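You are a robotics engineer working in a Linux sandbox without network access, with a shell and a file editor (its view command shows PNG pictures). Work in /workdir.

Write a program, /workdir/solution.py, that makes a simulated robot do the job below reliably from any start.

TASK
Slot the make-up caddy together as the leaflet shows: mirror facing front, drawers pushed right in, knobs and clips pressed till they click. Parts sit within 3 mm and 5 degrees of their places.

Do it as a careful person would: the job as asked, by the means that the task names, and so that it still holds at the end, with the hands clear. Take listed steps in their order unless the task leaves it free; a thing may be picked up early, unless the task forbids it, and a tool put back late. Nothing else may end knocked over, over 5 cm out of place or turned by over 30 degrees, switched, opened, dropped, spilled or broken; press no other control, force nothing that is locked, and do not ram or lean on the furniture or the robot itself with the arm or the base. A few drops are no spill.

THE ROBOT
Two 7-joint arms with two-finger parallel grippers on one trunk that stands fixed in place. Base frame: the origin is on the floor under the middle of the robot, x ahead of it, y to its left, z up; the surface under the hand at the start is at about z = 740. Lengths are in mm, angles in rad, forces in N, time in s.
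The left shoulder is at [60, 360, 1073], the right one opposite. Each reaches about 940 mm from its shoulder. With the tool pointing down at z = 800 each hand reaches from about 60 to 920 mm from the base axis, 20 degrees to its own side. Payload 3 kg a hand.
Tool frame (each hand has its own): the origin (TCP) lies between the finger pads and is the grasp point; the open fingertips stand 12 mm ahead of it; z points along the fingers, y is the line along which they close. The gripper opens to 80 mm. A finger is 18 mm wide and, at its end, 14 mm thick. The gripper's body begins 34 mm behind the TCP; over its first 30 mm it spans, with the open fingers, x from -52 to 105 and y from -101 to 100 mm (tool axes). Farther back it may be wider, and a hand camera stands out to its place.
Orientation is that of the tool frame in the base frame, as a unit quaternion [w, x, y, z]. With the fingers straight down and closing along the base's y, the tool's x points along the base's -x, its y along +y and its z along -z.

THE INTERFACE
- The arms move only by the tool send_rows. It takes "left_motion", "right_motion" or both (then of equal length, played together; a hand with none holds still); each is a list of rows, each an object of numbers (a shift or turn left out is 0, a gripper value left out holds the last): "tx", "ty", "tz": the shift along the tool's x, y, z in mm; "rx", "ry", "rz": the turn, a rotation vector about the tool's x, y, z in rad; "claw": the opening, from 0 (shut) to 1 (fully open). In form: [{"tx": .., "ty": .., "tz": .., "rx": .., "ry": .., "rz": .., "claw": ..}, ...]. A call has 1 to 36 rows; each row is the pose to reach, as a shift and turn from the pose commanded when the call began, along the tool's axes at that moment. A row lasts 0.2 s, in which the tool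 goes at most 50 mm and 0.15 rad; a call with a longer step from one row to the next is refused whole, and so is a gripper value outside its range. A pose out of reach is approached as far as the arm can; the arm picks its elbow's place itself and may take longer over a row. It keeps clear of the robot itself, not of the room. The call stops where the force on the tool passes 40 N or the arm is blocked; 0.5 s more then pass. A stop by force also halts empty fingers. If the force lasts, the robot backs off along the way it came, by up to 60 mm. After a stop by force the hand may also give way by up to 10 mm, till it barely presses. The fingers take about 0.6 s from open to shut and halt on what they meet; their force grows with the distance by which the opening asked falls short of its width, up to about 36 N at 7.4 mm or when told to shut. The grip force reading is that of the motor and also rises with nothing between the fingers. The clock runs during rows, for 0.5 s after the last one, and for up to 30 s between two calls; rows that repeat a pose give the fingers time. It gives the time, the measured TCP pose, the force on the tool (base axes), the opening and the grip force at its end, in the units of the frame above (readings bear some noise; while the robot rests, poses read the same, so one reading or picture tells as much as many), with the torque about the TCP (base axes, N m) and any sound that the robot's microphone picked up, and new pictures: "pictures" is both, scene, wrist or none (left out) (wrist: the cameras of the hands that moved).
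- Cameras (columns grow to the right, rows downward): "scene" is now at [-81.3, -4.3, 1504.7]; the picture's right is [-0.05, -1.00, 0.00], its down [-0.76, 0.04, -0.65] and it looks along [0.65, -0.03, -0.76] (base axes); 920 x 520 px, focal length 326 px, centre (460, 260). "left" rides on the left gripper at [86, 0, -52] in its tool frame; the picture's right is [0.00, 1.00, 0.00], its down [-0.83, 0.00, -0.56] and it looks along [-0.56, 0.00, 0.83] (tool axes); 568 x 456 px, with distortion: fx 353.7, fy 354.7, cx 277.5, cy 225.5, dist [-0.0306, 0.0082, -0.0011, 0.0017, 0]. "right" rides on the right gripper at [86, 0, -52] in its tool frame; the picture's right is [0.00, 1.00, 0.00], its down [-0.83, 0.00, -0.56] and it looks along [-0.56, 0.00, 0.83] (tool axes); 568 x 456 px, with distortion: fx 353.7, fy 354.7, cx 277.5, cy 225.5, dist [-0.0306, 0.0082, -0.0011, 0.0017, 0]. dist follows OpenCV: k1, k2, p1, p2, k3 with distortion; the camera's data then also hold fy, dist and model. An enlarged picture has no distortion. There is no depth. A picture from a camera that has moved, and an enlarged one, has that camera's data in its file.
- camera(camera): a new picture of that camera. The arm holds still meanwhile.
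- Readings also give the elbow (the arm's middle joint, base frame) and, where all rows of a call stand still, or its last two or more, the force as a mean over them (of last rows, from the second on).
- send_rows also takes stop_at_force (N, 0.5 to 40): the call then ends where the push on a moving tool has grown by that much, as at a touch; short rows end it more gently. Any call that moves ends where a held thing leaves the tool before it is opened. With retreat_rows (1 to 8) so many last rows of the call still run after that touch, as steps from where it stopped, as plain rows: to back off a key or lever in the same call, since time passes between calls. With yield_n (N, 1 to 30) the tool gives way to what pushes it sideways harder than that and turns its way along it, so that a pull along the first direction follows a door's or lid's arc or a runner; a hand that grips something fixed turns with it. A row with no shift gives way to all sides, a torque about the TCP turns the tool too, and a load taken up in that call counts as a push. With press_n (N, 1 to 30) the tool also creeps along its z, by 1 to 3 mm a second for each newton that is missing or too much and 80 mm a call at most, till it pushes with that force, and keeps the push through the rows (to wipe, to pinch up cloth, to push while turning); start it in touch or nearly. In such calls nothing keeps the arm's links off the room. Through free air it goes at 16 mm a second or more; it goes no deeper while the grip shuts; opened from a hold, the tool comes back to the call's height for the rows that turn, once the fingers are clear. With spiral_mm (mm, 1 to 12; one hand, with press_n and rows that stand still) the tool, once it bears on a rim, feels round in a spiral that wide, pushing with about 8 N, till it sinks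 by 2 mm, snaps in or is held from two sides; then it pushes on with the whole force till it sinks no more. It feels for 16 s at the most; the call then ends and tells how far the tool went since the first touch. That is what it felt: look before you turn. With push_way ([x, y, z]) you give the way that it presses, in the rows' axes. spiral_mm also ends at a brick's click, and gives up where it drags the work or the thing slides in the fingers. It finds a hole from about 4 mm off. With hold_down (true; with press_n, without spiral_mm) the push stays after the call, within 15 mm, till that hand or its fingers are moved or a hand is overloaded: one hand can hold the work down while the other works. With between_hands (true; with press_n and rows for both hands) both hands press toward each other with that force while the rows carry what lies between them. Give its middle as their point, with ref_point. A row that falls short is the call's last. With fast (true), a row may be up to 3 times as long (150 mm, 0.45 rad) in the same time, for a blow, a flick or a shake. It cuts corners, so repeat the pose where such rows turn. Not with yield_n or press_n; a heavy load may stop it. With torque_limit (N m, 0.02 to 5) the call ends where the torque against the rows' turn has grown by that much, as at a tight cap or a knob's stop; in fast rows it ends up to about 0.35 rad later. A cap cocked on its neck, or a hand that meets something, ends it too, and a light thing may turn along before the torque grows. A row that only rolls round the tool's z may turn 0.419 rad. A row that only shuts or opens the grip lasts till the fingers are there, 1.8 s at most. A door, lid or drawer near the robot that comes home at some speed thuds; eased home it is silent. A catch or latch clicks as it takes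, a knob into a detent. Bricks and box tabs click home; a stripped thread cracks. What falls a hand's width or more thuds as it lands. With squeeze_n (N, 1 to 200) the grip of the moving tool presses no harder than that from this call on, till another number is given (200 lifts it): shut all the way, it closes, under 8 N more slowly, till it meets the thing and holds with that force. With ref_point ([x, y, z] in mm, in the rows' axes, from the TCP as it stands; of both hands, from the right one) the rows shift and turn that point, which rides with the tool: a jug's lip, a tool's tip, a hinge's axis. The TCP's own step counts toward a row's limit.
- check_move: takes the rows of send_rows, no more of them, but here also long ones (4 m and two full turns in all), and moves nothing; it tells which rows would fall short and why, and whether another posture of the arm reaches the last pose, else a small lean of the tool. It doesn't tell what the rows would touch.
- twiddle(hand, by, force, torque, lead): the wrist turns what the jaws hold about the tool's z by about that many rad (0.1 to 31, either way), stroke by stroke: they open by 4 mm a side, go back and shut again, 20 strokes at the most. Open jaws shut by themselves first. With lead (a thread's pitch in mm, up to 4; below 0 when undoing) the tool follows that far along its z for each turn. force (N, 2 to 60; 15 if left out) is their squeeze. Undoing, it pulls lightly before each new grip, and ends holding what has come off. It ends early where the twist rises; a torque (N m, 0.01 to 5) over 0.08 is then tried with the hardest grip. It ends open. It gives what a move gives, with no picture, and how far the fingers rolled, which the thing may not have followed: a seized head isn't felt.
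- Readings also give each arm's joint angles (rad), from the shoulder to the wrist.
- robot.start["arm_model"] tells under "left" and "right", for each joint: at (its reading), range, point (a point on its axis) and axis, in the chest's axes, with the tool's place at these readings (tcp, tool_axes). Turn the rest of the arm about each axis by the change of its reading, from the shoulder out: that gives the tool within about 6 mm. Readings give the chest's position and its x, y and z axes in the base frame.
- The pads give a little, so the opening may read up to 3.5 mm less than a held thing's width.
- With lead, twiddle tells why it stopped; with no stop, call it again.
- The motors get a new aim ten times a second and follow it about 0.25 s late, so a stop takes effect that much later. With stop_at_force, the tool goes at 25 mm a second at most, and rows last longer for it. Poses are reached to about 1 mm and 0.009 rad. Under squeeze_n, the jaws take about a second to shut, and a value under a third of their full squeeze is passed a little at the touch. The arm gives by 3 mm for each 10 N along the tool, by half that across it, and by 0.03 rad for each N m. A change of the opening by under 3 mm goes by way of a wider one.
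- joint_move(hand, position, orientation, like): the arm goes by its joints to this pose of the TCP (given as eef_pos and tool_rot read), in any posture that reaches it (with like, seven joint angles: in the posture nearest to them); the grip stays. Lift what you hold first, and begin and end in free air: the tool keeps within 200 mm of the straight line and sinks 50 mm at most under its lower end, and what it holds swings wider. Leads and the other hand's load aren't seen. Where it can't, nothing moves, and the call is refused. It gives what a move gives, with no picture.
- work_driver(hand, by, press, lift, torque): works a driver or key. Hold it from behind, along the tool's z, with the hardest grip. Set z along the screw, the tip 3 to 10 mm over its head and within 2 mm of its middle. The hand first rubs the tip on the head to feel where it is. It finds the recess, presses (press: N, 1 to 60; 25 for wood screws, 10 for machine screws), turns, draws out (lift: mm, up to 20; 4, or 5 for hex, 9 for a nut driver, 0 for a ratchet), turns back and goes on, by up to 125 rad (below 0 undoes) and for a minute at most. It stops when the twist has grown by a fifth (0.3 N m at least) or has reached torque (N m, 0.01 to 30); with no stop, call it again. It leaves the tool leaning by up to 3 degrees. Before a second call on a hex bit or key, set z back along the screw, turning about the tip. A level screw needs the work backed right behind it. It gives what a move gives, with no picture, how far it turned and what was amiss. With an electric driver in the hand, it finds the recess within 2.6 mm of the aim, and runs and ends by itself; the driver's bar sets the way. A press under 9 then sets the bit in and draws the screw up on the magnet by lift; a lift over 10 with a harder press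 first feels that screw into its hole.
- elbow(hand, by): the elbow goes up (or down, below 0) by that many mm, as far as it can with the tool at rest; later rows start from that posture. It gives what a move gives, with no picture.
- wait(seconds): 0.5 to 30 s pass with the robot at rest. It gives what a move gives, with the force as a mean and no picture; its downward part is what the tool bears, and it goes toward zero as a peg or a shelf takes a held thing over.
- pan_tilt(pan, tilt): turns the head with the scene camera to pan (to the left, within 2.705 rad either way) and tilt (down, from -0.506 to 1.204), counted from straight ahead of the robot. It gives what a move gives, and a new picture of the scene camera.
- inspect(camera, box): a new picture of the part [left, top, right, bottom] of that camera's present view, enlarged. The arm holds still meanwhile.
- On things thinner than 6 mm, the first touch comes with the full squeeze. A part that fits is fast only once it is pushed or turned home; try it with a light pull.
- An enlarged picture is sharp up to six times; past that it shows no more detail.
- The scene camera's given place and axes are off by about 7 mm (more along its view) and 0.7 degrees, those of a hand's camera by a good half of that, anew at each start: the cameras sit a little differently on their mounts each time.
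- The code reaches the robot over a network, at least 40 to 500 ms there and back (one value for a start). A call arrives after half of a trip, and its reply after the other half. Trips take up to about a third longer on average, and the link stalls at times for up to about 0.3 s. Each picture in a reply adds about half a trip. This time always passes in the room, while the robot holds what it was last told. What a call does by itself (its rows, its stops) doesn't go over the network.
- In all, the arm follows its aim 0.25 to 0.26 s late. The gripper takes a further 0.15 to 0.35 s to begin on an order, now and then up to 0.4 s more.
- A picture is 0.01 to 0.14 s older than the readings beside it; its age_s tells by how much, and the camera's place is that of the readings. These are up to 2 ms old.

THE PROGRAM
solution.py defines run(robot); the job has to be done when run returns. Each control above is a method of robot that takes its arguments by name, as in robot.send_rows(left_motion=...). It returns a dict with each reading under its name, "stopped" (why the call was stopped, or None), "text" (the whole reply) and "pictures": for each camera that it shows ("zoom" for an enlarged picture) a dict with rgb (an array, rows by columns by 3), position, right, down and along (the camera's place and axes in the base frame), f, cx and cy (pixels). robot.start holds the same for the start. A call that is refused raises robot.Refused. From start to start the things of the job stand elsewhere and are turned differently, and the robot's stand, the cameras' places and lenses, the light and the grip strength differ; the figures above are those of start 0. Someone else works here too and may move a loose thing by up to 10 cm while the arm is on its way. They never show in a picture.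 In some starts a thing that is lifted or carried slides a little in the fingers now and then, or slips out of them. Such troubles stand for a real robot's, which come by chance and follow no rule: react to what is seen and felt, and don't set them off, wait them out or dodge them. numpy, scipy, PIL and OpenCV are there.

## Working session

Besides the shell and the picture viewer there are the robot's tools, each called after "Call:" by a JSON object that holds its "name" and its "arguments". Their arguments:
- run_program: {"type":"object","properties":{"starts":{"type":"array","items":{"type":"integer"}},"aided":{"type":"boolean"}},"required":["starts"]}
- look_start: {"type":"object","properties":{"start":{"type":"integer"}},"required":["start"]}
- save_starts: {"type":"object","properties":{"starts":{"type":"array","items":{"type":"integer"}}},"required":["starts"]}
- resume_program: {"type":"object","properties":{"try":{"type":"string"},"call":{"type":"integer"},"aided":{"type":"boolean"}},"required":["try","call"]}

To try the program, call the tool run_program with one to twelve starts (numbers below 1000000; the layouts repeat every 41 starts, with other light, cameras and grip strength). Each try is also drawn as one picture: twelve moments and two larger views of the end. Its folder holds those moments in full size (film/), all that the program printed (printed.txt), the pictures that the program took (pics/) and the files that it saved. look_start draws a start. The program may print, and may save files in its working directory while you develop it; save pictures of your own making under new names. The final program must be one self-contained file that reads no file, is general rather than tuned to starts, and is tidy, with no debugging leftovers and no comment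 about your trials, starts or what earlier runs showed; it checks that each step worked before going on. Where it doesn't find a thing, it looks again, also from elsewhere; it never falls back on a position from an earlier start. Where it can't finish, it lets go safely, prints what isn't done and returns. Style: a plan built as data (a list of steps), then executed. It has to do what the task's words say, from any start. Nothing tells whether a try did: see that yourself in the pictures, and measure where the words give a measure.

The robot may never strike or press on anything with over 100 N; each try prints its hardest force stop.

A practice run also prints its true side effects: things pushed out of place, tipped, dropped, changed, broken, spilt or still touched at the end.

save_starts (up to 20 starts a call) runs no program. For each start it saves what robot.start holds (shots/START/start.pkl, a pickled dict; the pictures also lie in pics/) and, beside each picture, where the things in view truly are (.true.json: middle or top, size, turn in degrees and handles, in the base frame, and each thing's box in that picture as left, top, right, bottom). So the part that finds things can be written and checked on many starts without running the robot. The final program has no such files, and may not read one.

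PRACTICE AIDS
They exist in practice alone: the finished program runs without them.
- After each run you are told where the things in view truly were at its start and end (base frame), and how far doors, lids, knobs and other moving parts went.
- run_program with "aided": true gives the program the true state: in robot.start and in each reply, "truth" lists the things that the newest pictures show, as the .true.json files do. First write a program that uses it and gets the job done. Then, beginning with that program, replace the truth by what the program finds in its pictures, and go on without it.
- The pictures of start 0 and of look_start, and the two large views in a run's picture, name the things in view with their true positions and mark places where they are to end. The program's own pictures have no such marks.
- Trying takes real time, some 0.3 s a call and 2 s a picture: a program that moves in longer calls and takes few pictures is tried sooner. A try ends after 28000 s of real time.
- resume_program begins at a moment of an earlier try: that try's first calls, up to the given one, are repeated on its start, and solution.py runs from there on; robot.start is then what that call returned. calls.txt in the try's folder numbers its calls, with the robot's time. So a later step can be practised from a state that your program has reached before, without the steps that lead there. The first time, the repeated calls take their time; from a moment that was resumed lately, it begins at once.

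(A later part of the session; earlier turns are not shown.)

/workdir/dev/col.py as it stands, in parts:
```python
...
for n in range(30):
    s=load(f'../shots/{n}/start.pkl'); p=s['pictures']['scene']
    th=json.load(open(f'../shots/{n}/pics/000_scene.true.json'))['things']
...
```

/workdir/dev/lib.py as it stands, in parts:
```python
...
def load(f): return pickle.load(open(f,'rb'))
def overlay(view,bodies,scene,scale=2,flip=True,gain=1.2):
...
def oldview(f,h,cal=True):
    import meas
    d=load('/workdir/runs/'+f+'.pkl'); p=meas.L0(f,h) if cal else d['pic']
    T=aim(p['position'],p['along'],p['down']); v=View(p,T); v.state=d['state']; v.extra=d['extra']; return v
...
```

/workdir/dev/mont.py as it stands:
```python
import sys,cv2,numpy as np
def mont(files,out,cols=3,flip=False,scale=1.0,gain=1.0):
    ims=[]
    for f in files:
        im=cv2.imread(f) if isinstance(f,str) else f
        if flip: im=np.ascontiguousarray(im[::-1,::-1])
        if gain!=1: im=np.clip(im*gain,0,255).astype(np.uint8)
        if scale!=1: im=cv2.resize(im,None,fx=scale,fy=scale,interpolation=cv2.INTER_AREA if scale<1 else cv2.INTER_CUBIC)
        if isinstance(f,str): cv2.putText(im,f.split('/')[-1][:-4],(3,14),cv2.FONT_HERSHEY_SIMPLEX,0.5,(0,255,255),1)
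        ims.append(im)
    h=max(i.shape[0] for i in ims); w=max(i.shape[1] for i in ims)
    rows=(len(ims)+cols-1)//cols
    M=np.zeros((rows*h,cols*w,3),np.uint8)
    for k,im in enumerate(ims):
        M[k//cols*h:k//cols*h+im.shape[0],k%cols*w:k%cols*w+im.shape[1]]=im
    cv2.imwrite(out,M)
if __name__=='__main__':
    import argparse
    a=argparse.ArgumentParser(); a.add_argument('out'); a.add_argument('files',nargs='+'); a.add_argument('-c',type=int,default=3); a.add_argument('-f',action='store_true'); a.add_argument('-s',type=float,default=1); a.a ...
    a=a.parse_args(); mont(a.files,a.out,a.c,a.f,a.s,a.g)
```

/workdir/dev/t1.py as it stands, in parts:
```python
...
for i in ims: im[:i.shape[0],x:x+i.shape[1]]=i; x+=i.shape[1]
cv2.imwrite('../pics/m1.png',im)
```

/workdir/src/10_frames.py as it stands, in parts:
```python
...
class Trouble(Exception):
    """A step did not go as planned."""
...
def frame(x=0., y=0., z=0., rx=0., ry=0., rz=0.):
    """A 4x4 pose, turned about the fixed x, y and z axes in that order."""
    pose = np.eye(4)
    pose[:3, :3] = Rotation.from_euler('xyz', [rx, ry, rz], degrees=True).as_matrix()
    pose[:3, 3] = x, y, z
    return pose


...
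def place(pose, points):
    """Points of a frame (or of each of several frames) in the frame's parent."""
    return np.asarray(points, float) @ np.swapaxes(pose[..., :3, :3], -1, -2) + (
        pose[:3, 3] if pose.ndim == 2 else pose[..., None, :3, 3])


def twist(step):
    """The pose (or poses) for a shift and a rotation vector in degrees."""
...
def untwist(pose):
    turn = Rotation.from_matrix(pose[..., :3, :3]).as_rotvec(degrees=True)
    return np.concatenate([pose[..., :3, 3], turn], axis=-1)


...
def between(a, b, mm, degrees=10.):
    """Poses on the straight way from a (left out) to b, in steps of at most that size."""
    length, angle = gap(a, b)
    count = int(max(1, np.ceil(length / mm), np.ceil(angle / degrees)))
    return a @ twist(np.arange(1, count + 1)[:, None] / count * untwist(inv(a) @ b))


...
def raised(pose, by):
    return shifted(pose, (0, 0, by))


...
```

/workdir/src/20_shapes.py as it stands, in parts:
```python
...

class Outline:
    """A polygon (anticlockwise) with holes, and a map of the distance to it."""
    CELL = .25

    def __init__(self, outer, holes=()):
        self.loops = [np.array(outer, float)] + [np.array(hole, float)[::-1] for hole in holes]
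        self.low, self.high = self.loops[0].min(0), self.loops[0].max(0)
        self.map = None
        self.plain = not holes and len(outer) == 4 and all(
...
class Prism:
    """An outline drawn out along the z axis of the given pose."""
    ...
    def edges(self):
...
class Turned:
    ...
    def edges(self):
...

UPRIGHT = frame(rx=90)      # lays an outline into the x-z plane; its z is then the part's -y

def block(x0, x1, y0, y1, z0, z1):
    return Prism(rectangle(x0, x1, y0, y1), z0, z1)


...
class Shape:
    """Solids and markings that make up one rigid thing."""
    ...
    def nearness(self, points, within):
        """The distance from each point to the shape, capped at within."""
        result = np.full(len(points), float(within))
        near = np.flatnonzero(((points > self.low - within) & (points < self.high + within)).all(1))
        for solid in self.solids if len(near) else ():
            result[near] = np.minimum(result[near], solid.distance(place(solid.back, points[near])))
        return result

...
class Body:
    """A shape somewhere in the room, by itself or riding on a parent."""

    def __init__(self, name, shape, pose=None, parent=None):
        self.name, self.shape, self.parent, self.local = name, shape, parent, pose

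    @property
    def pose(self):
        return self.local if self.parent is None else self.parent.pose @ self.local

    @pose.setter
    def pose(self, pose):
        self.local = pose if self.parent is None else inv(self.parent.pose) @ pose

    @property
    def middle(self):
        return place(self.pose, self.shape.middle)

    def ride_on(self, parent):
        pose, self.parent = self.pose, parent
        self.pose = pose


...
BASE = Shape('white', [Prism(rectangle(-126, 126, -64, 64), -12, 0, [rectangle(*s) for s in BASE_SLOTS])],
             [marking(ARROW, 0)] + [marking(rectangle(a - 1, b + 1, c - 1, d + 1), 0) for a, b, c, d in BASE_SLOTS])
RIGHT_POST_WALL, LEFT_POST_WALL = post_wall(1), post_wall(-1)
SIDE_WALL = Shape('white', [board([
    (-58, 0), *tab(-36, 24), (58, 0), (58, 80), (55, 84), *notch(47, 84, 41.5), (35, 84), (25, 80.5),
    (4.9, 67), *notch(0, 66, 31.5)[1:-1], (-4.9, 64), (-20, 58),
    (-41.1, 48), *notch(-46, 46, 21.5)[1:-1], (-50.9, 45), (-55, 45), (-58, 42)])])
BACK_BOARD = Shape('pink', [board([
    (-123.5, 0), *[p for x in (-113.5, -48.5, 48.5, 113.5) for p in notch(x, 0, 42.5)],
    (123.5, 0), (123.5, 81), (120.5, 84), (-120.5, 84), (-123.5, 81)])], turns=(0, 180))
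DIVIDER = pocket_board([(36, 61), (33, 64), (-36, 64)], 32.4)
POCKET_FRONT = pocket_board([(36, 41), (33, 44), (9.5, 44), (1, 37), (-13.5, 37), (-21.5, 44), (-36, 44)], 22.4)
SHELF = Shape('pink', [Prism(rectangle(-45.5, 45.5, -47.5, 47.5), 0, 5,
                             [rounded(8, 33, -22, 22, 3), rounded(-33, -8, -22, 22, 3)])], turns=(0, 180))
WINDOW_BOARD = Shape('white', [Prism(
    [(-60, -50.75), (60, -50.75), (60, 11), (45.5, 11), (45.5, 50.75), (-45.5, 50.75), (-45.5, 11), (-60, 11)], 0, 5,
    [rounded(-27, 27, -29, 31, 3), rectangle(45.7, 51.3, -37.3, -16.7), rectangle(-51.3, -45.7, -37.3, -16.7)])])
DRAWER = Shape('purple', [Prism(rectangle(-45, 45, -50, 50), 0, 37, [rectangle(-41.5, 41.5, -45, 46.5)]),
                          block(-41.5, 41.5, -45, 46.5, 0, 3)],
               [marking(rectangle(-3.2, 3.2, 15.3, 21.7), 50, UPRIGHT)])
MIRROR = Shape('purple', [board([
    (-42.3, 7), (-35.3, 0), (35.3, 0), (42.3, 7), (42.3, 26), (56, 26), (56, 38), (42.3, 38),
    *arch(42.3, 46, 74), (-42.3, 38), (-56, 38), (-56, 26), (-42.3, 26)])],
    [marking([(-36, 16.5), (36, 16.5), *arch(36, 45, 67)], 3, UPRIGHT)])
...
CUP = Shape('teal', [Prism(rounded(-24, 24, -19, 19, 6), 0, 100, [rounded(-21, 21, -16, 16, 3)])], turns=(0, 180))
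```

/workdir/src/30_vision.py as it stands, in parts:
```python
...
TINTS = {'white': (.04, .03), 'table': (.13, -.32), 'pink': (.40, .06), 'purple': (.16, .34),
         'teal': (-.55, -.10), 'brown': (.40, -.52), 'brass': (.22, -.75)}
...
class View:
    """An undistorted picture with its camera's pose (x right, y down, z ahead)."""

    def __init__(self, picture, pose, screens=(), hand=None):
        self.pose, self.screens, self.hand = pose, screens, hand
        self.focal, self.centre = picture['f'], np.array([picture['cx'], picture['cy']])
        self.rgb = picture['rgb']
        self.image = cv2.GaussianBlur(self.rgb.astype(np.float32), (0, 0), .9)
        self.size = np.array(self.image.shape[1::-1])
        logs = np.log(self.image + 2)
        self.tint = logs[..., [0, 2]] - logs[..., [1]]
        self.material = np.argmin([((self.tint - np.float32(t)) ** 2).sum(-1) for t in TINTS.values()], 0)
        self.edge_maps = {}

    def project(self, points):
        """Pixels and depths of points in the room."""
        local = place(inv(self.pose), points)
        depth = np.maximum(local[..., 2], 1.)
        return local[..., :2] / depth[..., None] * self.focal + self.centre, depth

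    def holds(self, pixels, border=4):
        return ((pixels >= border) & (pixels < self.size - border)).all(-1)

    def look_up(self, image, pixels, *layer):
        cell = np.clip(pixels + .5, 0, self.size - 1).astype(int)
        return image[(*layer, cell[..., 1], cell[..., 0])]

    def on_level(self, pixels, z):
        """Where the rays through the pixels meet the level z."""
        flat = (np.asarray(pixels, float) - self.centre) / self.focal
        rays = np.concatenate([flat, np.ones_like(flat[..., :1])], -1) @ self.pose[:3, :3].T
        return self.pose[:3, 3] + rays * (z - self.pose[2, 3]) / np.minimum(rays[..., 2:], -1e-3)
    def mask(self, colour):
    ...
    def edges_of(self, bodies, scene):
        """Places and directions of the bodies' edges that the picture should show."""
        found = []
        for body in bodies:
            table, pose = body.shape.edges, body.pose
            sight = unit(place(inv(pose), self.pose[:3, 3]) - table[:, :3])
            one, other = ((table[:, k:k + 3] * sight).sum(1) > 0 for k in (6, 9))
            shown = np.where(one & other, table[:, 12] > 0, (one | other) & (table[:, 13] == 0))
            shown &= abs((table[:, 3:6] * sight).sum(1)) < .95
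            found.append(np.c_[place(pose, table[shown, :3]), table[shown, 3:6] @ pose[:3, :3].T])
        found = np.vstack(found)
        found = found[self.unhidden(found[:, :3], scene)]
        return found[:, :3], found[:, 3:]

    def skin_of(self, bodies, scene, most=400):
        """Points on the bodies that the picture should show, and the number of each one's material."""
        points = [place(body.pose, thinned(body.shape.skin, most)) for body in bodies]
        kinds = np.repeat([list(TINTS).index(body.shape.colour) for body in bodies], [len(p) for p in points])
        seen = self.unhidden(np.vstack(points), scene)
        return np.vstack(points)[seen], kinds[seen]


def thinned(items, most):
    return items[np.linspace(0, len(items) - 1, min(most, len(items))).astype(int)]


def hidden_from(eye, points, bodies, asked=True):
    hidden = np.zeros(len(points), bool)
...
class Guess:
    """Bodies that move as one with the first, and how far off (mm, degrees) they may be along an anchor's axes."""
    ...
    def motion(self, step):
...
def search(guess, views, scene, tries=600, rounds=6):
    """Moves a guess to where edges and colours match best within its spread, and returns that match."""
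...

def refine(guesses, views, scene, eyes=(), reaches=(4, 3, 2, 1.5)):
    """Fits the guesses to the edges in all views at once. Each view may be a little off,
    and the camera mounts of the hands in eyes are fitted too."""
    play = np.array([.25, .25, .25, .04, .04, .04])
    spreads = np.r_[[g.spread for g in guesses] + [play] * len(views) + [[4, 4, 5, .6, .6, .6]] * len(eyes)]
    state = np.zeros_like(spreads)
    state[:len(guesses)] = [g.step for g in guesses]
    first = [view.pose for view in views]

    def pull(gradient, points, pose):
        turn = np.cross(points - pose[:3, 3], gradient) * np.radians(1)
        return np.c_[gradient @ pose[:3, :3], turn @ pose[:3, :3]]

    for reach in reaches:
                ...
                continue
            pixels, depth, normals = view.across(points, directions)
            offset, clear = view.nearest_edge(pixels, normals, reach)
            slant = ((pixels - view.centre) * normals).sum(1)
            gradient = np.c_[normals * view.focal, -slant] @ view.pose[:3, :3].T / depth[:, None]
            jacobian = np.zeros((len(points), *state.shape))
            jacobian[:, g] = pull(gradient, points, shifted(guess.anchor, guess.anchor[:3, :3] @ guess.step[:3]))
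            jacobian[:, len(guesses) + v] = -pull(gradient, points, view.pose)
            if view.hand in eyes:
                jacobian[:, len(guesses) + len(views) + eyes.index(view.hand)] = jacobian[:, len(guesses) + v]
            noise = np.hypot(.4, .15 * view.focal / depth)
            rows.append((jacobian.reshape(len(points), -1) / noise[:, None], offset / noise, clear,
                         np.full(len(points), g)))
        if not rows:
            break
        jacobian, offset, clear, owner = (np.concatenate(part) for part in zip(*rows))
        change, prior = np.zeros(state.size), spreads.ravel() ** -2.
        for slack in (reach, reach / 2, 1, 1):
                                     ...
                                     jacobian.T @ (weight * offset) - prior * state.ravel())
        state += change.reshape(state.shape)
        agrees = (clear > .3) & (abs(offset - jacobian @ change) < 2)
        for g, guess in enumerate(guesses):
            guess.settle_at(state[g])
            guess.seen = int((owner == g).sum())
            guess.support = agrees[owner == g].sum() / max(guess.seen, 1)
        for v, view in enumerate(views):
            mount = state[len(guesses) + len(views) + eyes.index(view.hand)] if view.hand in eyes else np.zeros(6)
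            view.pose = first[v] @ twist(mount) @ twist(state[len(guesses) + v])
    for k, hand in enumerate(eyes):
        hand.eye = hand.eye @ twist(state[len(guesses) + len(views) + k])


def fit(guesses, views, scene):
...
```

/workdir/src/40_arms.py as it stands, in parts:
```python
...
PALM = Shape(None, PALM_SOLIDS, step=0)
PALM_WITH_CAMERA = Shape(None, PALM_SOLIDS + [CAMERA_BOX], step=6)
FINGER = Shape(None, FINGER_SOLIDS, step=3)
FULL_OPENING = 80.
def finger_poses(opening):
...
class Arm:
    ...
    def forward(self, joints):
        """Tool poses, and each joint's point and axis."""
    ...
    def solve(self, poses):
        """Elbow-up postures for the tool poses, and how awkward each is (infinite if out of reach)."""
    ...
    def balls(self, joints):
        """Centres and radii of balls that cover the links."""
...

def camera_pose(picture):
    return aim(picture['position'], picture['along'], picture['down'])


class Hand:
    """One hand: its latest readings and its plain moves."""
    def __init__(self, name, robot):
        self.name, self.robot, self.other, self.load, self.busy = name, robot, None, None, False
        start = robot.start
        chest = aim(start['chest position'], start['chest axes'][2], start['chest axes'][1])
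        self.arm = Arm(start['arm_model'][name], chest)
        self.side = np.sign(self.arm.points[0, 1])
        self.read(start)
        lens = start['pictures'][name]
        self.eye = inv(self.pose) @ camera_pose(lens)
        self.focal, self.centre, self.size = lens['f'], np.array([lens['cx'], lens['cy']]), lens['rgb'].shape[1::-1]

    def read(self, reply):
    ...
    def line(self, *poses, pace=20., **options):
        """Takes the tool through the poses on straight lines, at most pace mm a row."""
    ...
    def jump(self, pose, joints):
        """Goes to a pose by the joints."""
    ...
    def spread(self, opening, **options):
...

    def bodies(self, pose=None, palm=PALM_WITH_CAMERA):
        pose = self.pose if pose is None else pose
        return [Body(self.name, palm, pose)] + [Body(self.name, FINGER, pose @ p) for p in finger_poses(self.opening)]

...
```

View /workdir/pics/m1.png

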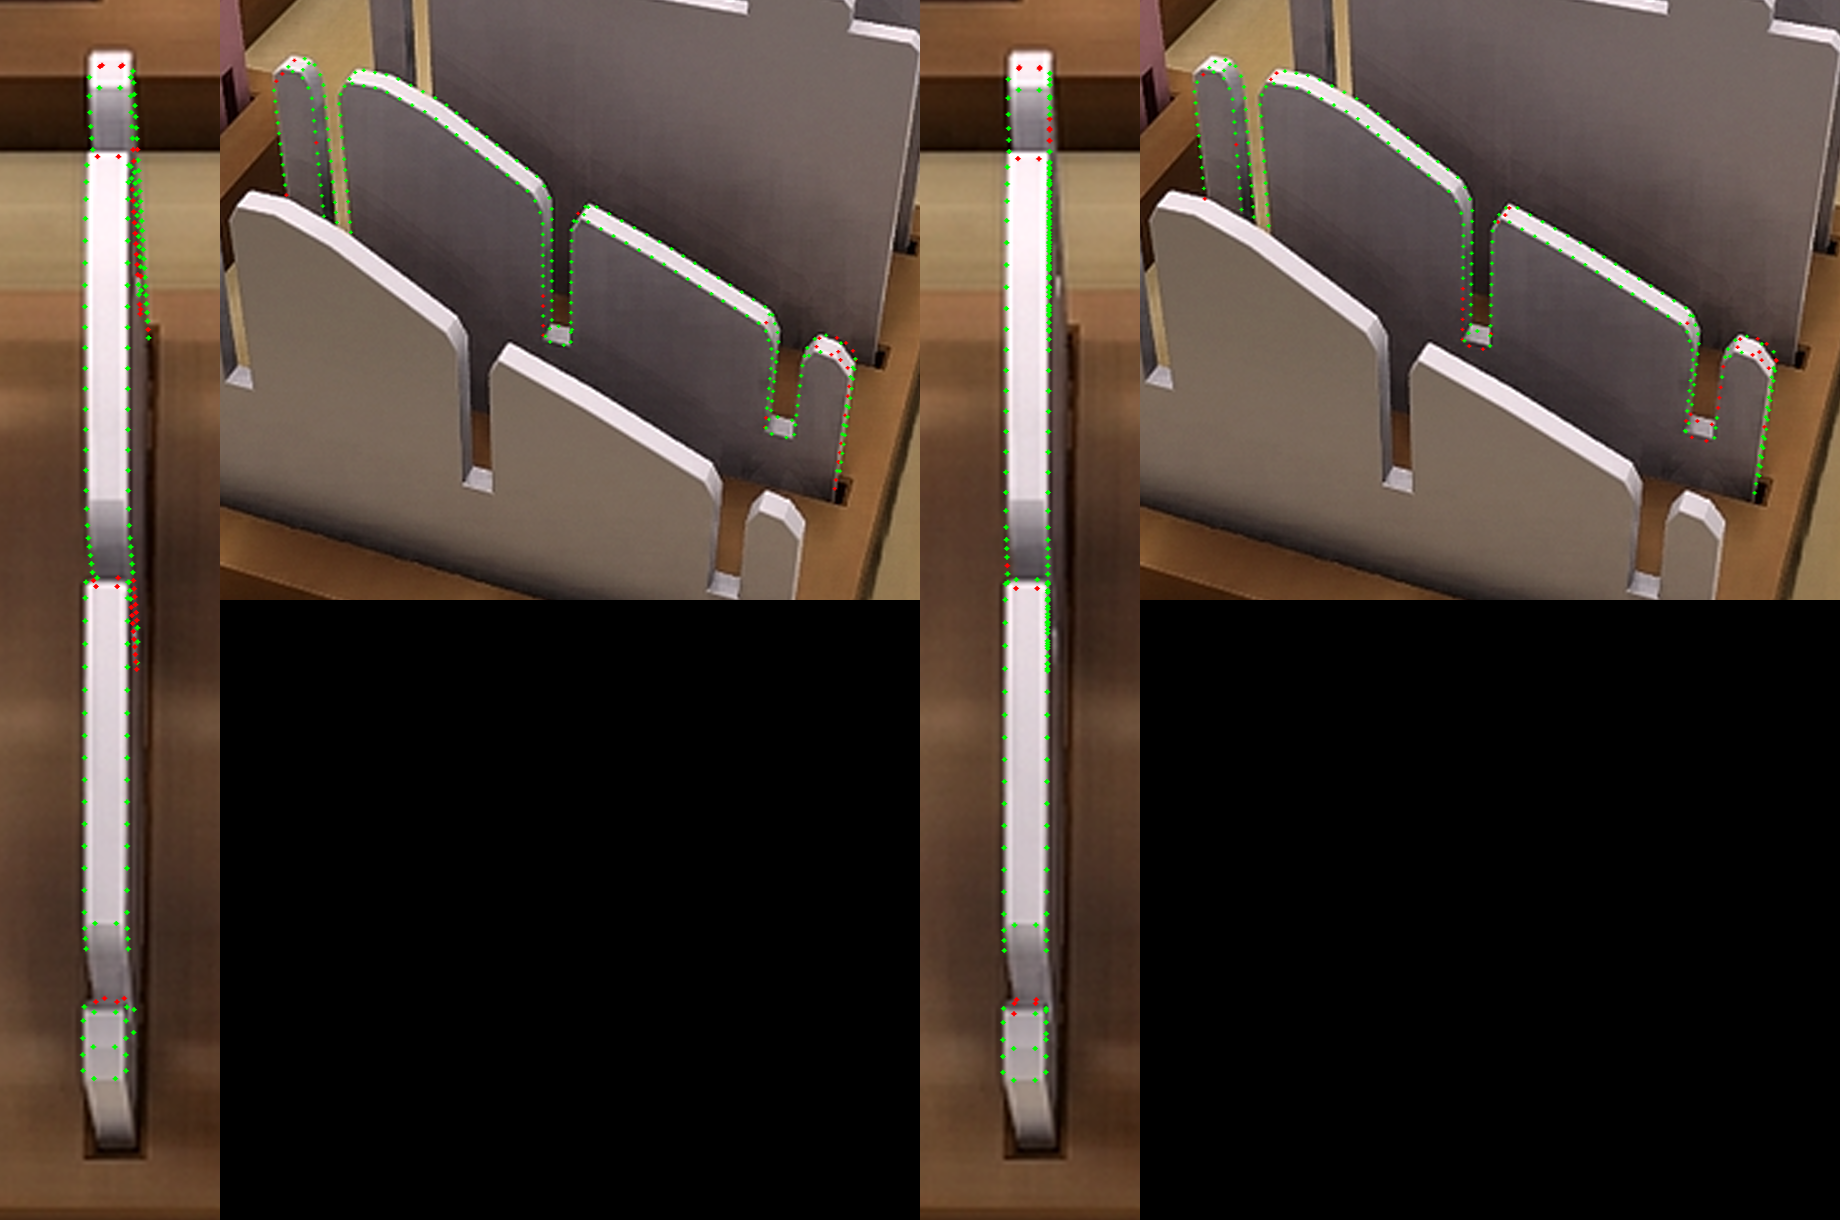

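```bash
cd /workdir/src && python - <<'E'
s=open('30_vision.py').read()
s=s.replace("""            one, other = ((table[:, k:k + 3] * sight).sum(1) > 0 for k in (6, 9))
            shown = np.where(one & other, table[:, 12] > 0, (one | other) & (table[:, 13] == 0))
            shown &= abs((table[:, 3:6] * sight).sum(1)) < .95
""","""            least, most = np.sort([(table[:, k:k + 3] * sight).sum(1) for k in (6, 9)], 0)
            shown = np.where(table[:, 12] > 0, most > .18, (most > 0) & (least <= 0))
            shown &= ((least > 0) | (table[:, 13] == 0)) & (abs((table[:, 3:6] * sight).sum(1)) < .95)
""")
open('30_vision.py','w').write(s)
s=open('20_shapes.py').read()
s=s.replace('''UPRIGHT = frame(rx=90)''','''class Balls:
    pose = back = np.eye(4)

    def __init__(self, centres, radii):
        self.centres, self.radii = centres, radii
        self.low, self.high = (centres - radii[:, None]).min(0), (centres + radii[:, None]).max(0)

    def distance(self, local):
        return (np.linalg.norm(local[..., None, :] - self.centres, axis=-1) - self.radii).min(-1)


UPRIGHT = frame(rx=90)''')
s=s.replace('''    @property
    def middle(self):
        return place(self.pose, self.shape.middle)
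''','''    @property
    def middle(self):
        return place(self.pose, self.shape.middle)

    @property
    def points(self):
        return place(self.pose, thinned(self.shape.skin, 400))
''')
s=s.replace('''class Outline:''','''def thinned(items, most):
    return items[np.linspace(0, len(items) - 1, min(most, len(items))).astype(int)]


class Outline:''')
s+='''

def rack(length, width):
    return Shape('brown', [block(-length / 2, length / 2, -width / 2, width / 2, 0, 22)], step=8)


STAND = Shape('brown', [block(-54, 54, -123, 123, 0, 3)], step=8)

# The racks are screwed down together. Their frame lies on the table under the back board,
# with x away from the robot. Each rack is listed with the parts that stand in it.
RACKS = [
    ('wall rack', rack(134, 160), frame(-215, 250), [
        ('right post wall', RIGHT_POST_WALL, frame(0, -63, 13.5)), ('left post wall', LEFT_POST_WALL, frame(0, -21, 13.5)),
        ('right side wall', SIDE_WALL, frame(0, 21, 13.5)), ('left side wall', SIDE_WALL, frame(0, 63, 13.5))]),
    ('pocket rack', rack(126, 194), frame(-47, 267), [
        ('right pocket front', POCKET_FRONT, frame(-45, -48, 13.5, rz=-90)),
        ('left pocket front', POCKET_FRONT, frame(-45, 48, 13.5, rz=90)),
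        ('right divider', DIVIDER, frame(0, -48, 13.5, rz=-90)), ('left divider', DIVIDER, frame(0, 48, 13.5, rz=90)),
        ('mirror', MIRROR, frame(44, 0, 6, rz=-90))]),
    ('back rack', rack(80, 270), frame(-22, 0), [('back board', BACK_BOARD, frame(22, 0, 6, rz=-90))]),
    ('stand', STAND, frame(-67, -284), [])]

# What the hands keep away from, in the racks' frame.
SURROUNDINGS = [
    ('table', block(-580, 400, -490, 1500, -60, 0)),
    ('room wall', block(-900, 600, -700, -490, -700, 1200)),
    ('leaflet', Prism([(22, 0), (400, 0), (400, 260), (171, 260)], -1200, 260, pose=UPRIGHT)),
    ('other things', block(-330, 400, 545, 1500, 0, 90))]
WORK_AREA = (-575, 20), (-485, 520)
'''
open('20_shapes.py','w').write(s)
s=open('30_vision.py').read()
s=s.replace('''def thinned(items, most):
    return items[np.linspace(0, len(items) - 1, min(most, len(items))).astype(int)]


''','')
s=s.replace('''        points = [place(body.pose, thinned(body.shape.skin, most)) for body in bodies]''','''        points = [body.points for body in bodies]''').replace("def skin_of(self, bodies, scene, most=400)","def skin_of(self, bodies, scene)")
open('30_vision.py','w').write(s)
s=open('40_arms.py').read()
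s=s[:s.index("    def bodies(self")]+'''    def bodies(self, pose=None, joints=None):
        """The fingers, the links and the hand with its camera, as they are now or at that pose."""
        pose, joints = (self.pose, self.joints) if pose is None else (pose, joints)
        centres, radii = self.arm.balls(joints[None])
        return [Body(self.name, FINGER, pose @ finger) for finger in finger_poses(self.opening)] + [
            Body(self.name, Shape(None, [Balls(centres[0], radii)], step=0), np.eye(4)),
            Body(self.name, PALM_WITH_CAMERA, pose)]

    def picture(self, points):
        screens = self.bodies()[:2] + [Body(self.name, PALM, self.pose)] + self.other.bodies()
        return self.camera.picture(self.pose, points, screens)


class Camera:
    """A camera, and its pose on whatever carries it."""

    def __init__(self, name, robot, picture, carrier):
        self.name, self.robot = name, robot
        self.mount = inv(carrier) @ aim(picture['position'], picture['along'], picture['down'])
        self.focal, self.centre = picture['f'], np.array([picture['cx'], picture['cy']])
        self.size = np.array(picture['rgb'].shape[1::-1])

    def picture(self, carrier, points, screens):
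        """An enlarged picture of the region that holds the points."""
        local = place(inv(carrier @ self.mount), points)
        pixels = local[:, :2] / np.maximum(local[:, 2:], 10) * self.focal + self.centre
        low, high = np.clip([pixels.min(0) - 10, pixels.max(0) + 10], 0, self.size)
        extent = self.size * np.clip(((high - low) / self.size).max(), 1 / 6, 1)
        corner = np.clip((low + high - extent) / 2, 0, self.size - extent)
        reply = self.robot.inspect(camera=self.name, box=[int(round(v)) for v in (*corner, *(corner + extent))])
        return View(reply['pictures']['zoom'], carrier @ self.mount, screens, self)
'''
s=s.replace('''        lens = start['pictures'][name]
        self.eye = inv(self.pose) @ camera_pose(lens)
        self.focal, self.centre, self.size = lens['f'], np.array([lens['cx'], lens['cy']]), lens['rgb'].shape[1::-1]
''','''        self.camera = Camera(name, robot, start['pictures'][name], self.pose)
''')
s=s.replace('''def camera_pose(picture):
    return aim(picture['position'], picture['along'], picture['down'])


''','')
open('40_arms.py','w').write(s)
s=open('30_vision.py').read()
s=s.replace("screens=(), hand=None):\n        self.pose, self.screens, self.hand = pose, screens, hand","screens=(), camera=None):\n        self.pose, self.screens, self.camera = pose, screens, camera")
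s=s.replace("def refine(guesses, views, scene, eyes=(), reaches=(4, 3, 2, 1.5)):","def refine(guesses, views, scene, mounts=None, reaches=(4, 3, 2, 1.5)):")
s=s.replace('''    and the camera mounts of the hands in eyes are fitted too."""''','''    and mounts gives the cameras whose own poses are fitted too, each with its spread."""''')
s=s.replace("""    spreads = np.r_[[g.spread for g in guesses] + [play] * len(views) + [[4, 4, 5, .6, .6, .6]] * len(eyes)]
""","""    mounts = mounts or {}
    row_of = {camera: len(guesses) + len(views) + k for k, camera in enumerate(mounts)}
    spreads = np.array([g.spread for g in guesses] + [play] * len(views) + list(mounts.values()))
""")
s=s.replace("""            if view.hand in eyes:
                jacobian[:, len(guesses) + len(views) + eyes.index(view.hand)] = jacobian[:, len(guesses) + v]""","""            if view.camera in mounts:
                jacobian[:, row_of[view.camera]] = jacobian[:, len(guesses) + v]""")
s=s.replace("""state[len(guesses) + len(views) + eyes.index(view.hand)] if view.hand in eyes else""","""state[row_of[view.camera]] if view.camera in mounts else""")
s=s.replace("""    for k, hand in enumerate(eyes):
        hand.eye = hand.eye @ twist(state[len(guesses) + len(views) + k])""","""    for camera, row in row_of.items():
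        camera.mount = camera.mount @ twist(state[row])""")
s+='''

def match_template(view, bodies, poses, allowed=None, most=240):
    """How well the picture's colours suit the bodies, with the first of them at each of the poses."""
    back = inv(bodies[0].pose)
    points = thinned(np.vstack([place(back, body.points) for body in bodies]), most)
    kinds = thinned(np.concatenate([[list(TINTS).index(b.shape.colour)] * len(b.points) for b in bodies]), most)
    material = view.material if allowed is None else np.where(allowed, view.material, -1)
    scores = []
    for some in np.array_split(poses, len(poses) // 2000 + 1):
        pixels = view.project(place(some, points))[0]
        scores.append(((view.look_up(material, pixels) == kinds) & view.holds(pixels, 0)).mean(1))
    return np.concatenate(scores)
'''
open('30_vision.py','w').write(s)
E
cat > 50_bench.py <<'E'


# ---------------------------------------------------------------------- the bench

TABLE_LEVEL = 740.
DOWN = frame(ry=180)        # the tool pointing down and closing along y
ON_TABLE = np.array([1, 1, .1, .02, .02, .4])       # how a thing on the table may be off, for each mm of doubt


class Bench:
    """Everything that is known about the room, and the moves and looks that need that knowledge."""

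    def __init__(self, robot):
        self.robot = robot
        self.left, self.right = Hand('left', robot), Hand('right', robot)
        self.left.other, self.right.other = self.right, self.left
        self.head, self.racks = None, None
        self.things, self.surroundings = {}, []

    def __getitem__(self, name):
        return self.things[name]

    @property
    def scene(self):
        return [body for body in self.things.values() if body.local is not None]

    def riders(self, body):
        """The body and all that rides on it."""
        return [body] + [rider for rider in self.scene if rider.parent is body]

    # ------------------------------------------------------------------ moving

    def obstacles(self, hand, ignore=()):
        return [body for body in self.scene + self.surroundings if body is not hand.load and body not in ignore]

    @staticmethod
    def clearance(hand, poses, joints, obstacles, opening=None, within=10., load=None):
        """How near the hand, its arm and a load come to the obstacles at each pose, up to within."""
        fingers = finger_poses(hand.opening if opening is None else opening)
        skin = [PALM_WITH_CAMERA.skin, *[place(finger, FINGER.skin) for finger in fingers]]
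        skin = np.vstack(skin + ([place(load.local, load.shape.skin)] if load else []))[::5 if within > 15 else 1]
        reach = np.linalg.norm(skin, axis=1).max() + within
        centres, radii = hand.arm.balls(joints)
        result = np.full(len(poses), float(within))
        for body in obstacles:
            back = inv(body.pose)
            local = back @ poses
            near = np.flatnonzero(body.shape.nearness(local[:, :3, 3], reach) < reach)
            if len(near):
                found = body.shape.nearness(place(local[near], skin).reshape(-1, 3), within)
                result[near] = np.minimum(result[near], found.reshape(len(near), -1).min(1))
            found = body.shape.nearness(place(back, centres.reshape(-1, 3)), within + radii.max())
            result = np.minimum(result, (found.reshape(len(poses), -1) - radii).min(1))
        return result

    def free_way(self, hand, goal, obstacles):
        """Two poses, over the hand and over the goal, with a free swing of the joints between them."""
        def room(poses, joints, within):
            return self.clearance(hand, poses, joints, obstacles, within=within, load=hand.load)

        def rise(pose, level):
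            if pose[2, 3] > level - 15:
                return pose, hand.joints if pose is hand.pose else hand.arm.solve(pose)[0][0]
            poses = np.array([pose, *between(pose, raised(pose, level - pose[2, 3]), 25)])
            joints, awkward = hand.arm.solve(poses)
            space = room(poses, joints, 16)
            smooth = np.isfinite(awkward[1:]).all() and abs(np.diff(joints, axis=0)).max() < 1
            return (poses[-1], joints[-1]) if smooth and space.min() > min(space[0], 10) - 2 else None

        for level in [0, *range(int(TABLE_LEVEL) + 160, int(TABLE_LEVEL) + 480, 45)]:
            ends = rise(hand.pose, level), rise(goal, level)
            if all(ends):
                (_, first), (_, last) = ends
                joints = np.linspace(first, last, int(abs(last - first).max() / .07) + 8)
                if room(hand.arm.forward(joints)[0], joints, 30).min() > 22:
                    return ends
        return None

    def travel(self, hand, goal):
        """Takes the hand to the goal through free air; an idle other hand makes way."""
        if np.isinf(hand.arm.solve(goal)[1][0]):
            raise Trouble(f'a place is out of the {hand.name} hand\'s reach')
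        obstacles, other = self.obstacles(hand, [hand.other.load]), hand.other
        for remedy in ('other makes way', 'go by the side', None):
            way = self.free_way(hand, goal, obstacles + other.bodies() + ([other.load] if other.load else []))
            if way or remedy is None:
                break
            if remedy == 'other makes way' and not other.busy and not hand.busy:
                hand.busy = True
                try:
                    self.park(other)
                finally:
                    hand.busy = False
            elif remedy == 'go by the side' and not np.allclose(goal, self.parking(hand)):
                self.park(hand)
        if not way:
            raise Trouble(f'there is no free way for the {hand.name} hand')
        (top, _), (over_goal, joints) = way
        arrived = top is hand.pose or hand.line(top)
        if arrived:
            hand.jump(over_goal, joints)
        if not (arrived and (over_goal is goal or hand.line(goal))):
            raise Trouble(f'the {hand.name} hand met something on its way')

    @staticmethod
    def parking(hand):
        return frame(340, hand.side * 390, TABLE_LEVEL + 400) @ DOWN

    def park(self, hand):
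        if gap(hand.pose, self.parking(hand))[0] > 20:
            self.travel(hand, self.parking(hand))

    # ------------------------------------------------------------------ looking

    def vantage(self, hand, points, headings=range(-180, 180, 20), slopes=(56, 40), distances=(270,),
                avoid=(), merit=lambda eye: 0):
        """The tool pose from which the hand's camera sees the points best, or None."""
        middle, points = points.mean(0), thinned(points, 150)
        eyes = []
        for turn, slope, distance in itertools.product(headings, slopes, distances):
            way = frame(ry=slope, rz=turn)
            eyes.append(aim(middle - distance * way[:3, 0], way[:3, 0], way[:3, 2]))
        poses = np.array(eyes) @ inv(hand.camera.mount)
        joints, awkward = hand.arm.solve(poses)
        obstacles = self.obstacles(hand) + list(avoid)
        ranked = []
        for k in np.flatnonzero(np.isfinite(awkward)):
            shown = 1 - hidden_from(eyes[k][:3, 3], points, self.scene + list(avoid)[:4]).mean()
            effort = .04 * awkward[k] + .03 * abs(joints[k] - hand.joints).max()
            ranked.append((shown + merit(eyes[k][:3, 3]) - effort, k))
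        for _, k in sorted(ranked, reverse=True):
            if self.clearance(hand, poses[k:k + 1], joints[k:k + 1], obstacles, FULL_OPENING, 40, hand.load)[0] > 32:
                return poses[k]
        return None

    def look(self, hand, points, margin=15., **wishes):
        """Goes to a good vantage and returns a picture of the points, or None if there is no vantage."""
        pose = self.vantage(hand, points, **wishes)
        if pose is None:
            return None
        self.travel(hand, pose)
        if not hand.load:
            hand.spread(FULL_OPENING)
        return hand.picture(padded(points, margin))

    def head_picture(self, points):
        return self.head.picture(np.eye(4), points, self.left.bodies() + self.right.bodies())

    def work_area(self, points):
        local = place(inv(self.racks), points)[..., :2]
        return ((local > np.array(WORK_AREA)[:, 0]) & (local < np.array(WORK_AREA)[:, 1])).all(-1)

    def find(self, body, view, rests, spread=ON_TABLE * 6):
        """Looks for the body among the pixels of its colour that nothing else explains.
        rests are its possible poses on the table, but for a shift and a turn."""
        group = self.riders(body)
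        others = [thing for thing in self.scene if thing not in group]
        rows, columns = np.nonzero(view.mask(body.shape.colour)[::2, ::2])
        pixels = np.c_[columns, rows] * 2
        ground = view.on_level(pixels, self.racks[2, 3] + 1)
        spots = view.on_level(pixels, self.racks[2, 3] + place(rests[0], body.shape.middle)[2])
        free = self.work_area(spots)
        free &= ~hidden_from(view.pose[:3, 3], ground, others + list(view.screens), free)
        if free.sum() < 10:
            return False
        allowed = np.zeros(view.material.shape, np.uint8)
        allowed[pixels[free, 1], pixels[free, 0]] = 1
        allowed = cv2.dilate(allowed, np.ones((3, 3))) > 0
        closed = cv2.morphologyEx(np.uint8(allowed), cv2.MORPH_CLOSE, np.ones((25, 25)))[::2, ::2]
        pixels = thinned(np.argwhere(closed)[:, ::-1] * 2, 700)
        poses = []
        for rest in rests:
            middle = place(rest, body.shape.middle)
            spots = view.on_level(pixels, self.racks[2, 3] + middle[2]) - [0, 0, middle[2]]
            for turn in range(0, 360 // len(body.shape.turns), 12):
                poses.append(twist(np.c_[spots, np.zeros_like(spots)]) @ frame(rz=turn) @ frame(*-middle[:2]) @ rest)
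        poses, before = np.concatenate(poses), body.local
        body.pose = poses[0]
        scores = match_template(view, [body], poses, allowed, 80)
        size, results = np.linalg.norm(body.shape.high - body.shape.low), []
        while len(results) < 8 and scores.max() > .45:
            body.pose = seed = poses[scores.argmax()]
            apart = untwist(inv(seed) @ poses)
            scores[(np.linalg.norm(apart[:, :3], axis=1) < size / 4) & (np.linalg.norm(apart[:, 3:], axis=1) < 30)] = 0
            guess = Guess(group, spread * [1, 1, 1, 1, 1, 2])
            search(guess, [view], others + group, tries=240, rounds=5)
            refine([guess], [view], others + group)
            colour = match_template(view, [body], body.pose[None], allowed)[0]
            results.append((guess.support * min(colour + .2, 1) * (guess.seen > 8), body.pose))
        quality, pose = max(results, key=lambda result: result[0], default=(0, None))
        body.local = before
        if quality > .5:
            body.pose = pose
        return quality > .5


def padded(points, margin):
    return np.vstack([points + margin * step for step in np.r_[np.eye(3), -np.eye(3)]])
E
cat > 60_survey.py <<'E'


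# ---------------------------------------------------------------------- getting to know the bench

STANDING = [np.eye(4)]
LOOSE_THINGS = [
    ('base', BASE, [frame(z=12)]), ('lower drawer', DRAWER, STANDING), ('upper drawer', DRAWER, STANDING),
    ('cup', CUP, STANDING), ('shelf', SHELF, [frame(z=16)]), ('window board', WINDOW_BOARD, [frame(z=16)])]


def find_racks(bench):
    """Slides the racks' colours over the whole table, then fits their edges."""
    root = Body('racks', None, np.eye(4))
    for name, shape, pose, parts in RACKS:
        holder = bench.things[name] = Body(name, shape, pose, root)
        bench.things.update({part: Body(part, shape, pose, holder) for part, shape, pose in parts})
    group = bench.scene
    grid = np.array([(x, y, TABLE_LEVEL, 0, 0, turn) for x in range(550, 1050, 10) for y in range(-400, 300, 10)
                     for turn in (-12, -6, 0, 6, 12)])
    view = bench.head_picture(np.array([(x, y, TABLE_LEVEL) for x in (250, 1000) for y in (-650, 650)]))
    scores = match_template(view, group, twist(grid) @ group[0].local)
    root.pose = twist(grid[scores.argmax()])
    view = bench.head_picture(padded(np.vstack([body.points for body in group]), 25))
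    guess = Guess(group, (8, 8, 4, .4, .4, 2))
    fit([guess], [view], group)
    if guess.support < .4:
        raise Trouble('the racks with the parts were not found')
    root.pose = guess.motion(guess.step) @ root.pose
    for name, _, pose, _ in RACKS:
        bench[name].local = pose
    return root
E
cat > ../dev/t5.py <<'E'
from lib import *
import sys
class Fake:
    Refused=Exception
    def __init__(s,n): s.start=load(f'../shots/{n}/start.pkl')
    def inspect(s,camera,box):
        p=dict(s.start['pictures'][camera]); k=p['rgb'].shape[1]/(box[2]-box[0]); k=min(k,1.5)
        p['rgb']=cv2.resize(p['rgb'][box[1]:box[3],box[0]:box[2]],None,fx=k,fy=k,interpolation=cv2.INTER_CUBIC); p['f']*=k; p['cx']=(p['cx']-box[0]+.5)*k-.5; p['cy']=(p['cy']-box[1]+.5)*k-.5
        return {'pictures':{'zoom':p}}
ims=[]
for n in map(int,sys.argv[1:]):
    r=Fake(n); b=Bench(r); b.head=Camera('scene',r,r.start['pictures']['scene'],np.eye(4)); t=time.time()
    try: root=find_racks(b)
    except Trouble as e: print(n,e); continue
    b.racks=root.pose; t1=time.time()-t
    view=b.head_picture(place(b.racks,[(x,y,0) for x in WORK_AREA[0] for y in WORK_AREA[1]]))
    ok=[]
    for name,shape,rests in LOOSE_THINGS:
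        b.things[name]=Body(name,shape); ok.append(b.find(b[name],view,rests))
    print(n,untwist(b.racks),np.int32(ok),round(t1,1),round(time.time()-t,1))
    ims.append(overlay(view,b.scene,b.scene,1.3,False))
mont(ims,'../pics/m1.png',2)
E
cd ../dev; python t5.py 0 2 8 11 14 20
```

```text
0 [796.7  -91.87 746.13  -0.79  -0.23  -0.64] [1 1 1 1 0 0] 1.3 6.5
2 [ 799.59 -122.86  727.75   -0.12   -0.37    0.12] [1 1 1 1 0 0] 1.1 6.7
8 [797.37 -67.3  730.76  -0.17  -0.52   0.8 ] [1 1 1 1 0 0] 0.9 5.5
11 [792.15 -59.61 727.67  -0.02   0.4    0.6 ] [1 1 1 1 0 0] 0.9 5.7
14 [787.44 -59.28 730.95   0.59   0.15   0.43] [1 1 1 1 1 1] 1.3 7.6
20 [ 842.7  -129.96  742.91    0.41   -0.04   -0.55] [1 1 1 1 0 1] 1.3 6.8
```

View /workdir/pics/m1.png

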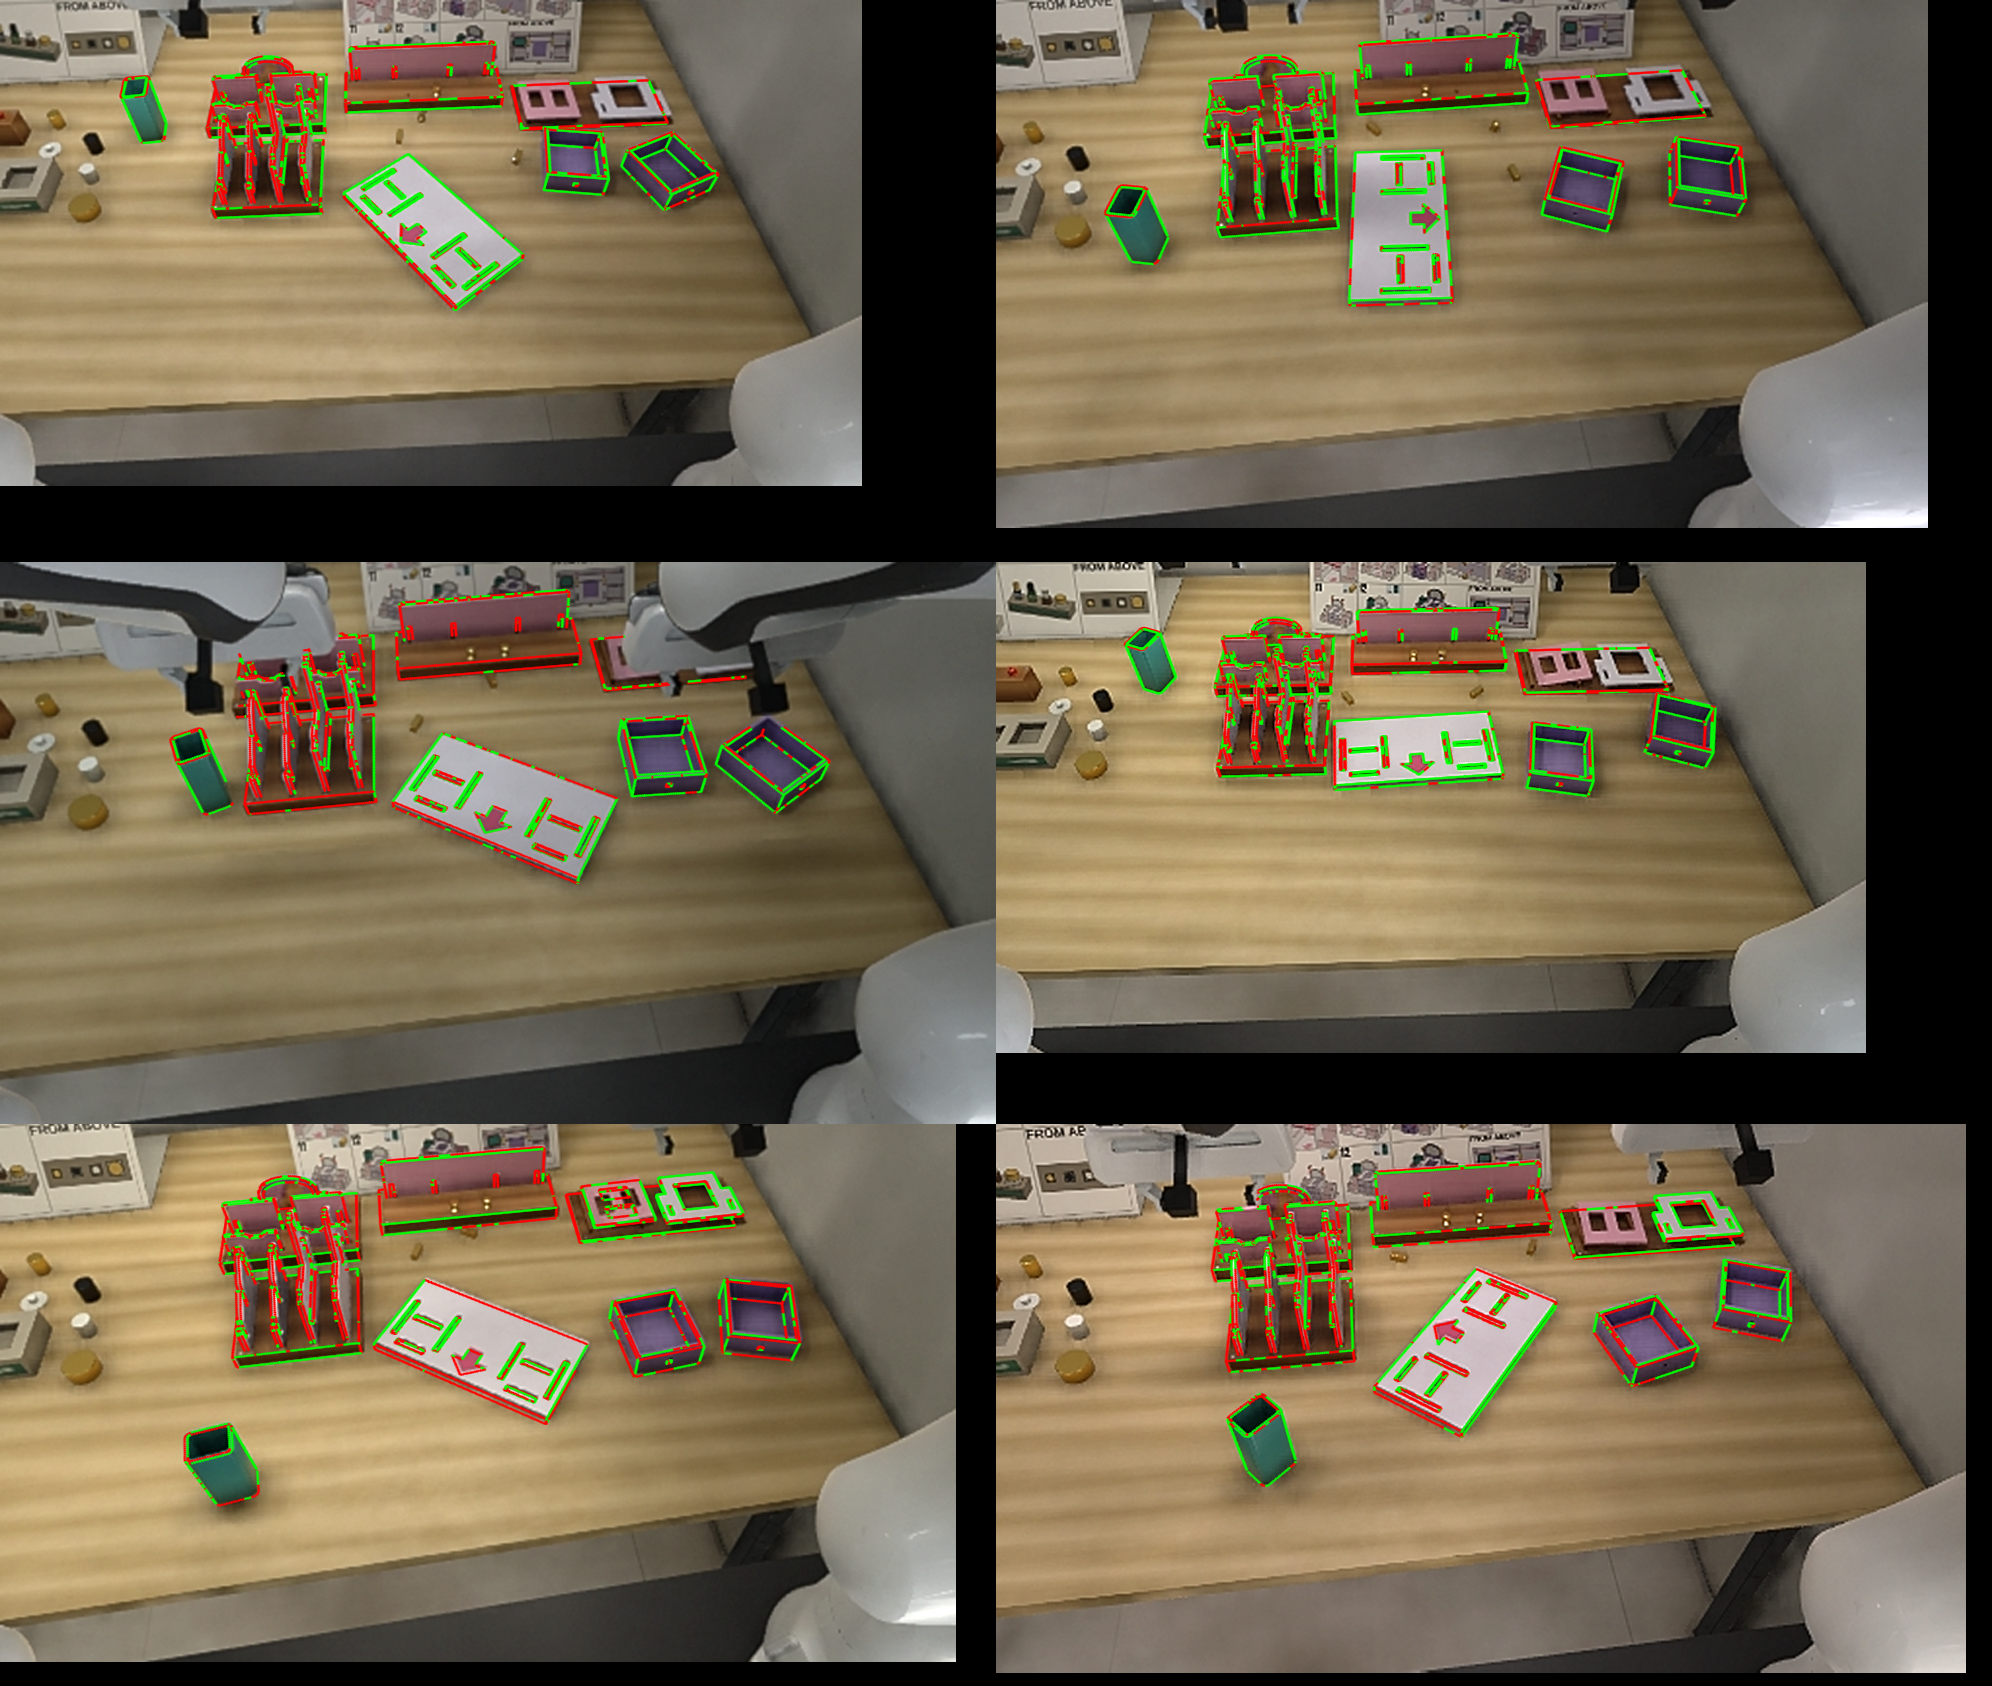

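```bash
cd /workdir/dev; cat > t6.py <<'E'
from lib import *
ims=[]
pal=np.array([(255,255,255),(90,140,160),(180,120,255),(255,60,160),(160,200,0),(20,40,100),(0,255,255)],np.uint8)
for n in (1,2,3,7,9,23):
    v=oldview(f'007_start{n}/all','right',False)
    a=np.clip(v.rgb[::-1,::-1,::-1]*1.2,0,255).astype(np.uint8)
    t=np.clip(-v.tint[::-1,::-1,1]*200,0,255).astype(np.uint8)
    ims+=[a,pal[v.material][::-1,::-1],cv2.applyColorMap(t,cv2.COLORMAP_JET)]
mont([np.ascontiguousarray(i[60:360]) for i in ims],'../pics/m1.png',3,scale=.9)
E
python t6.py
```

```text
(no output)
```

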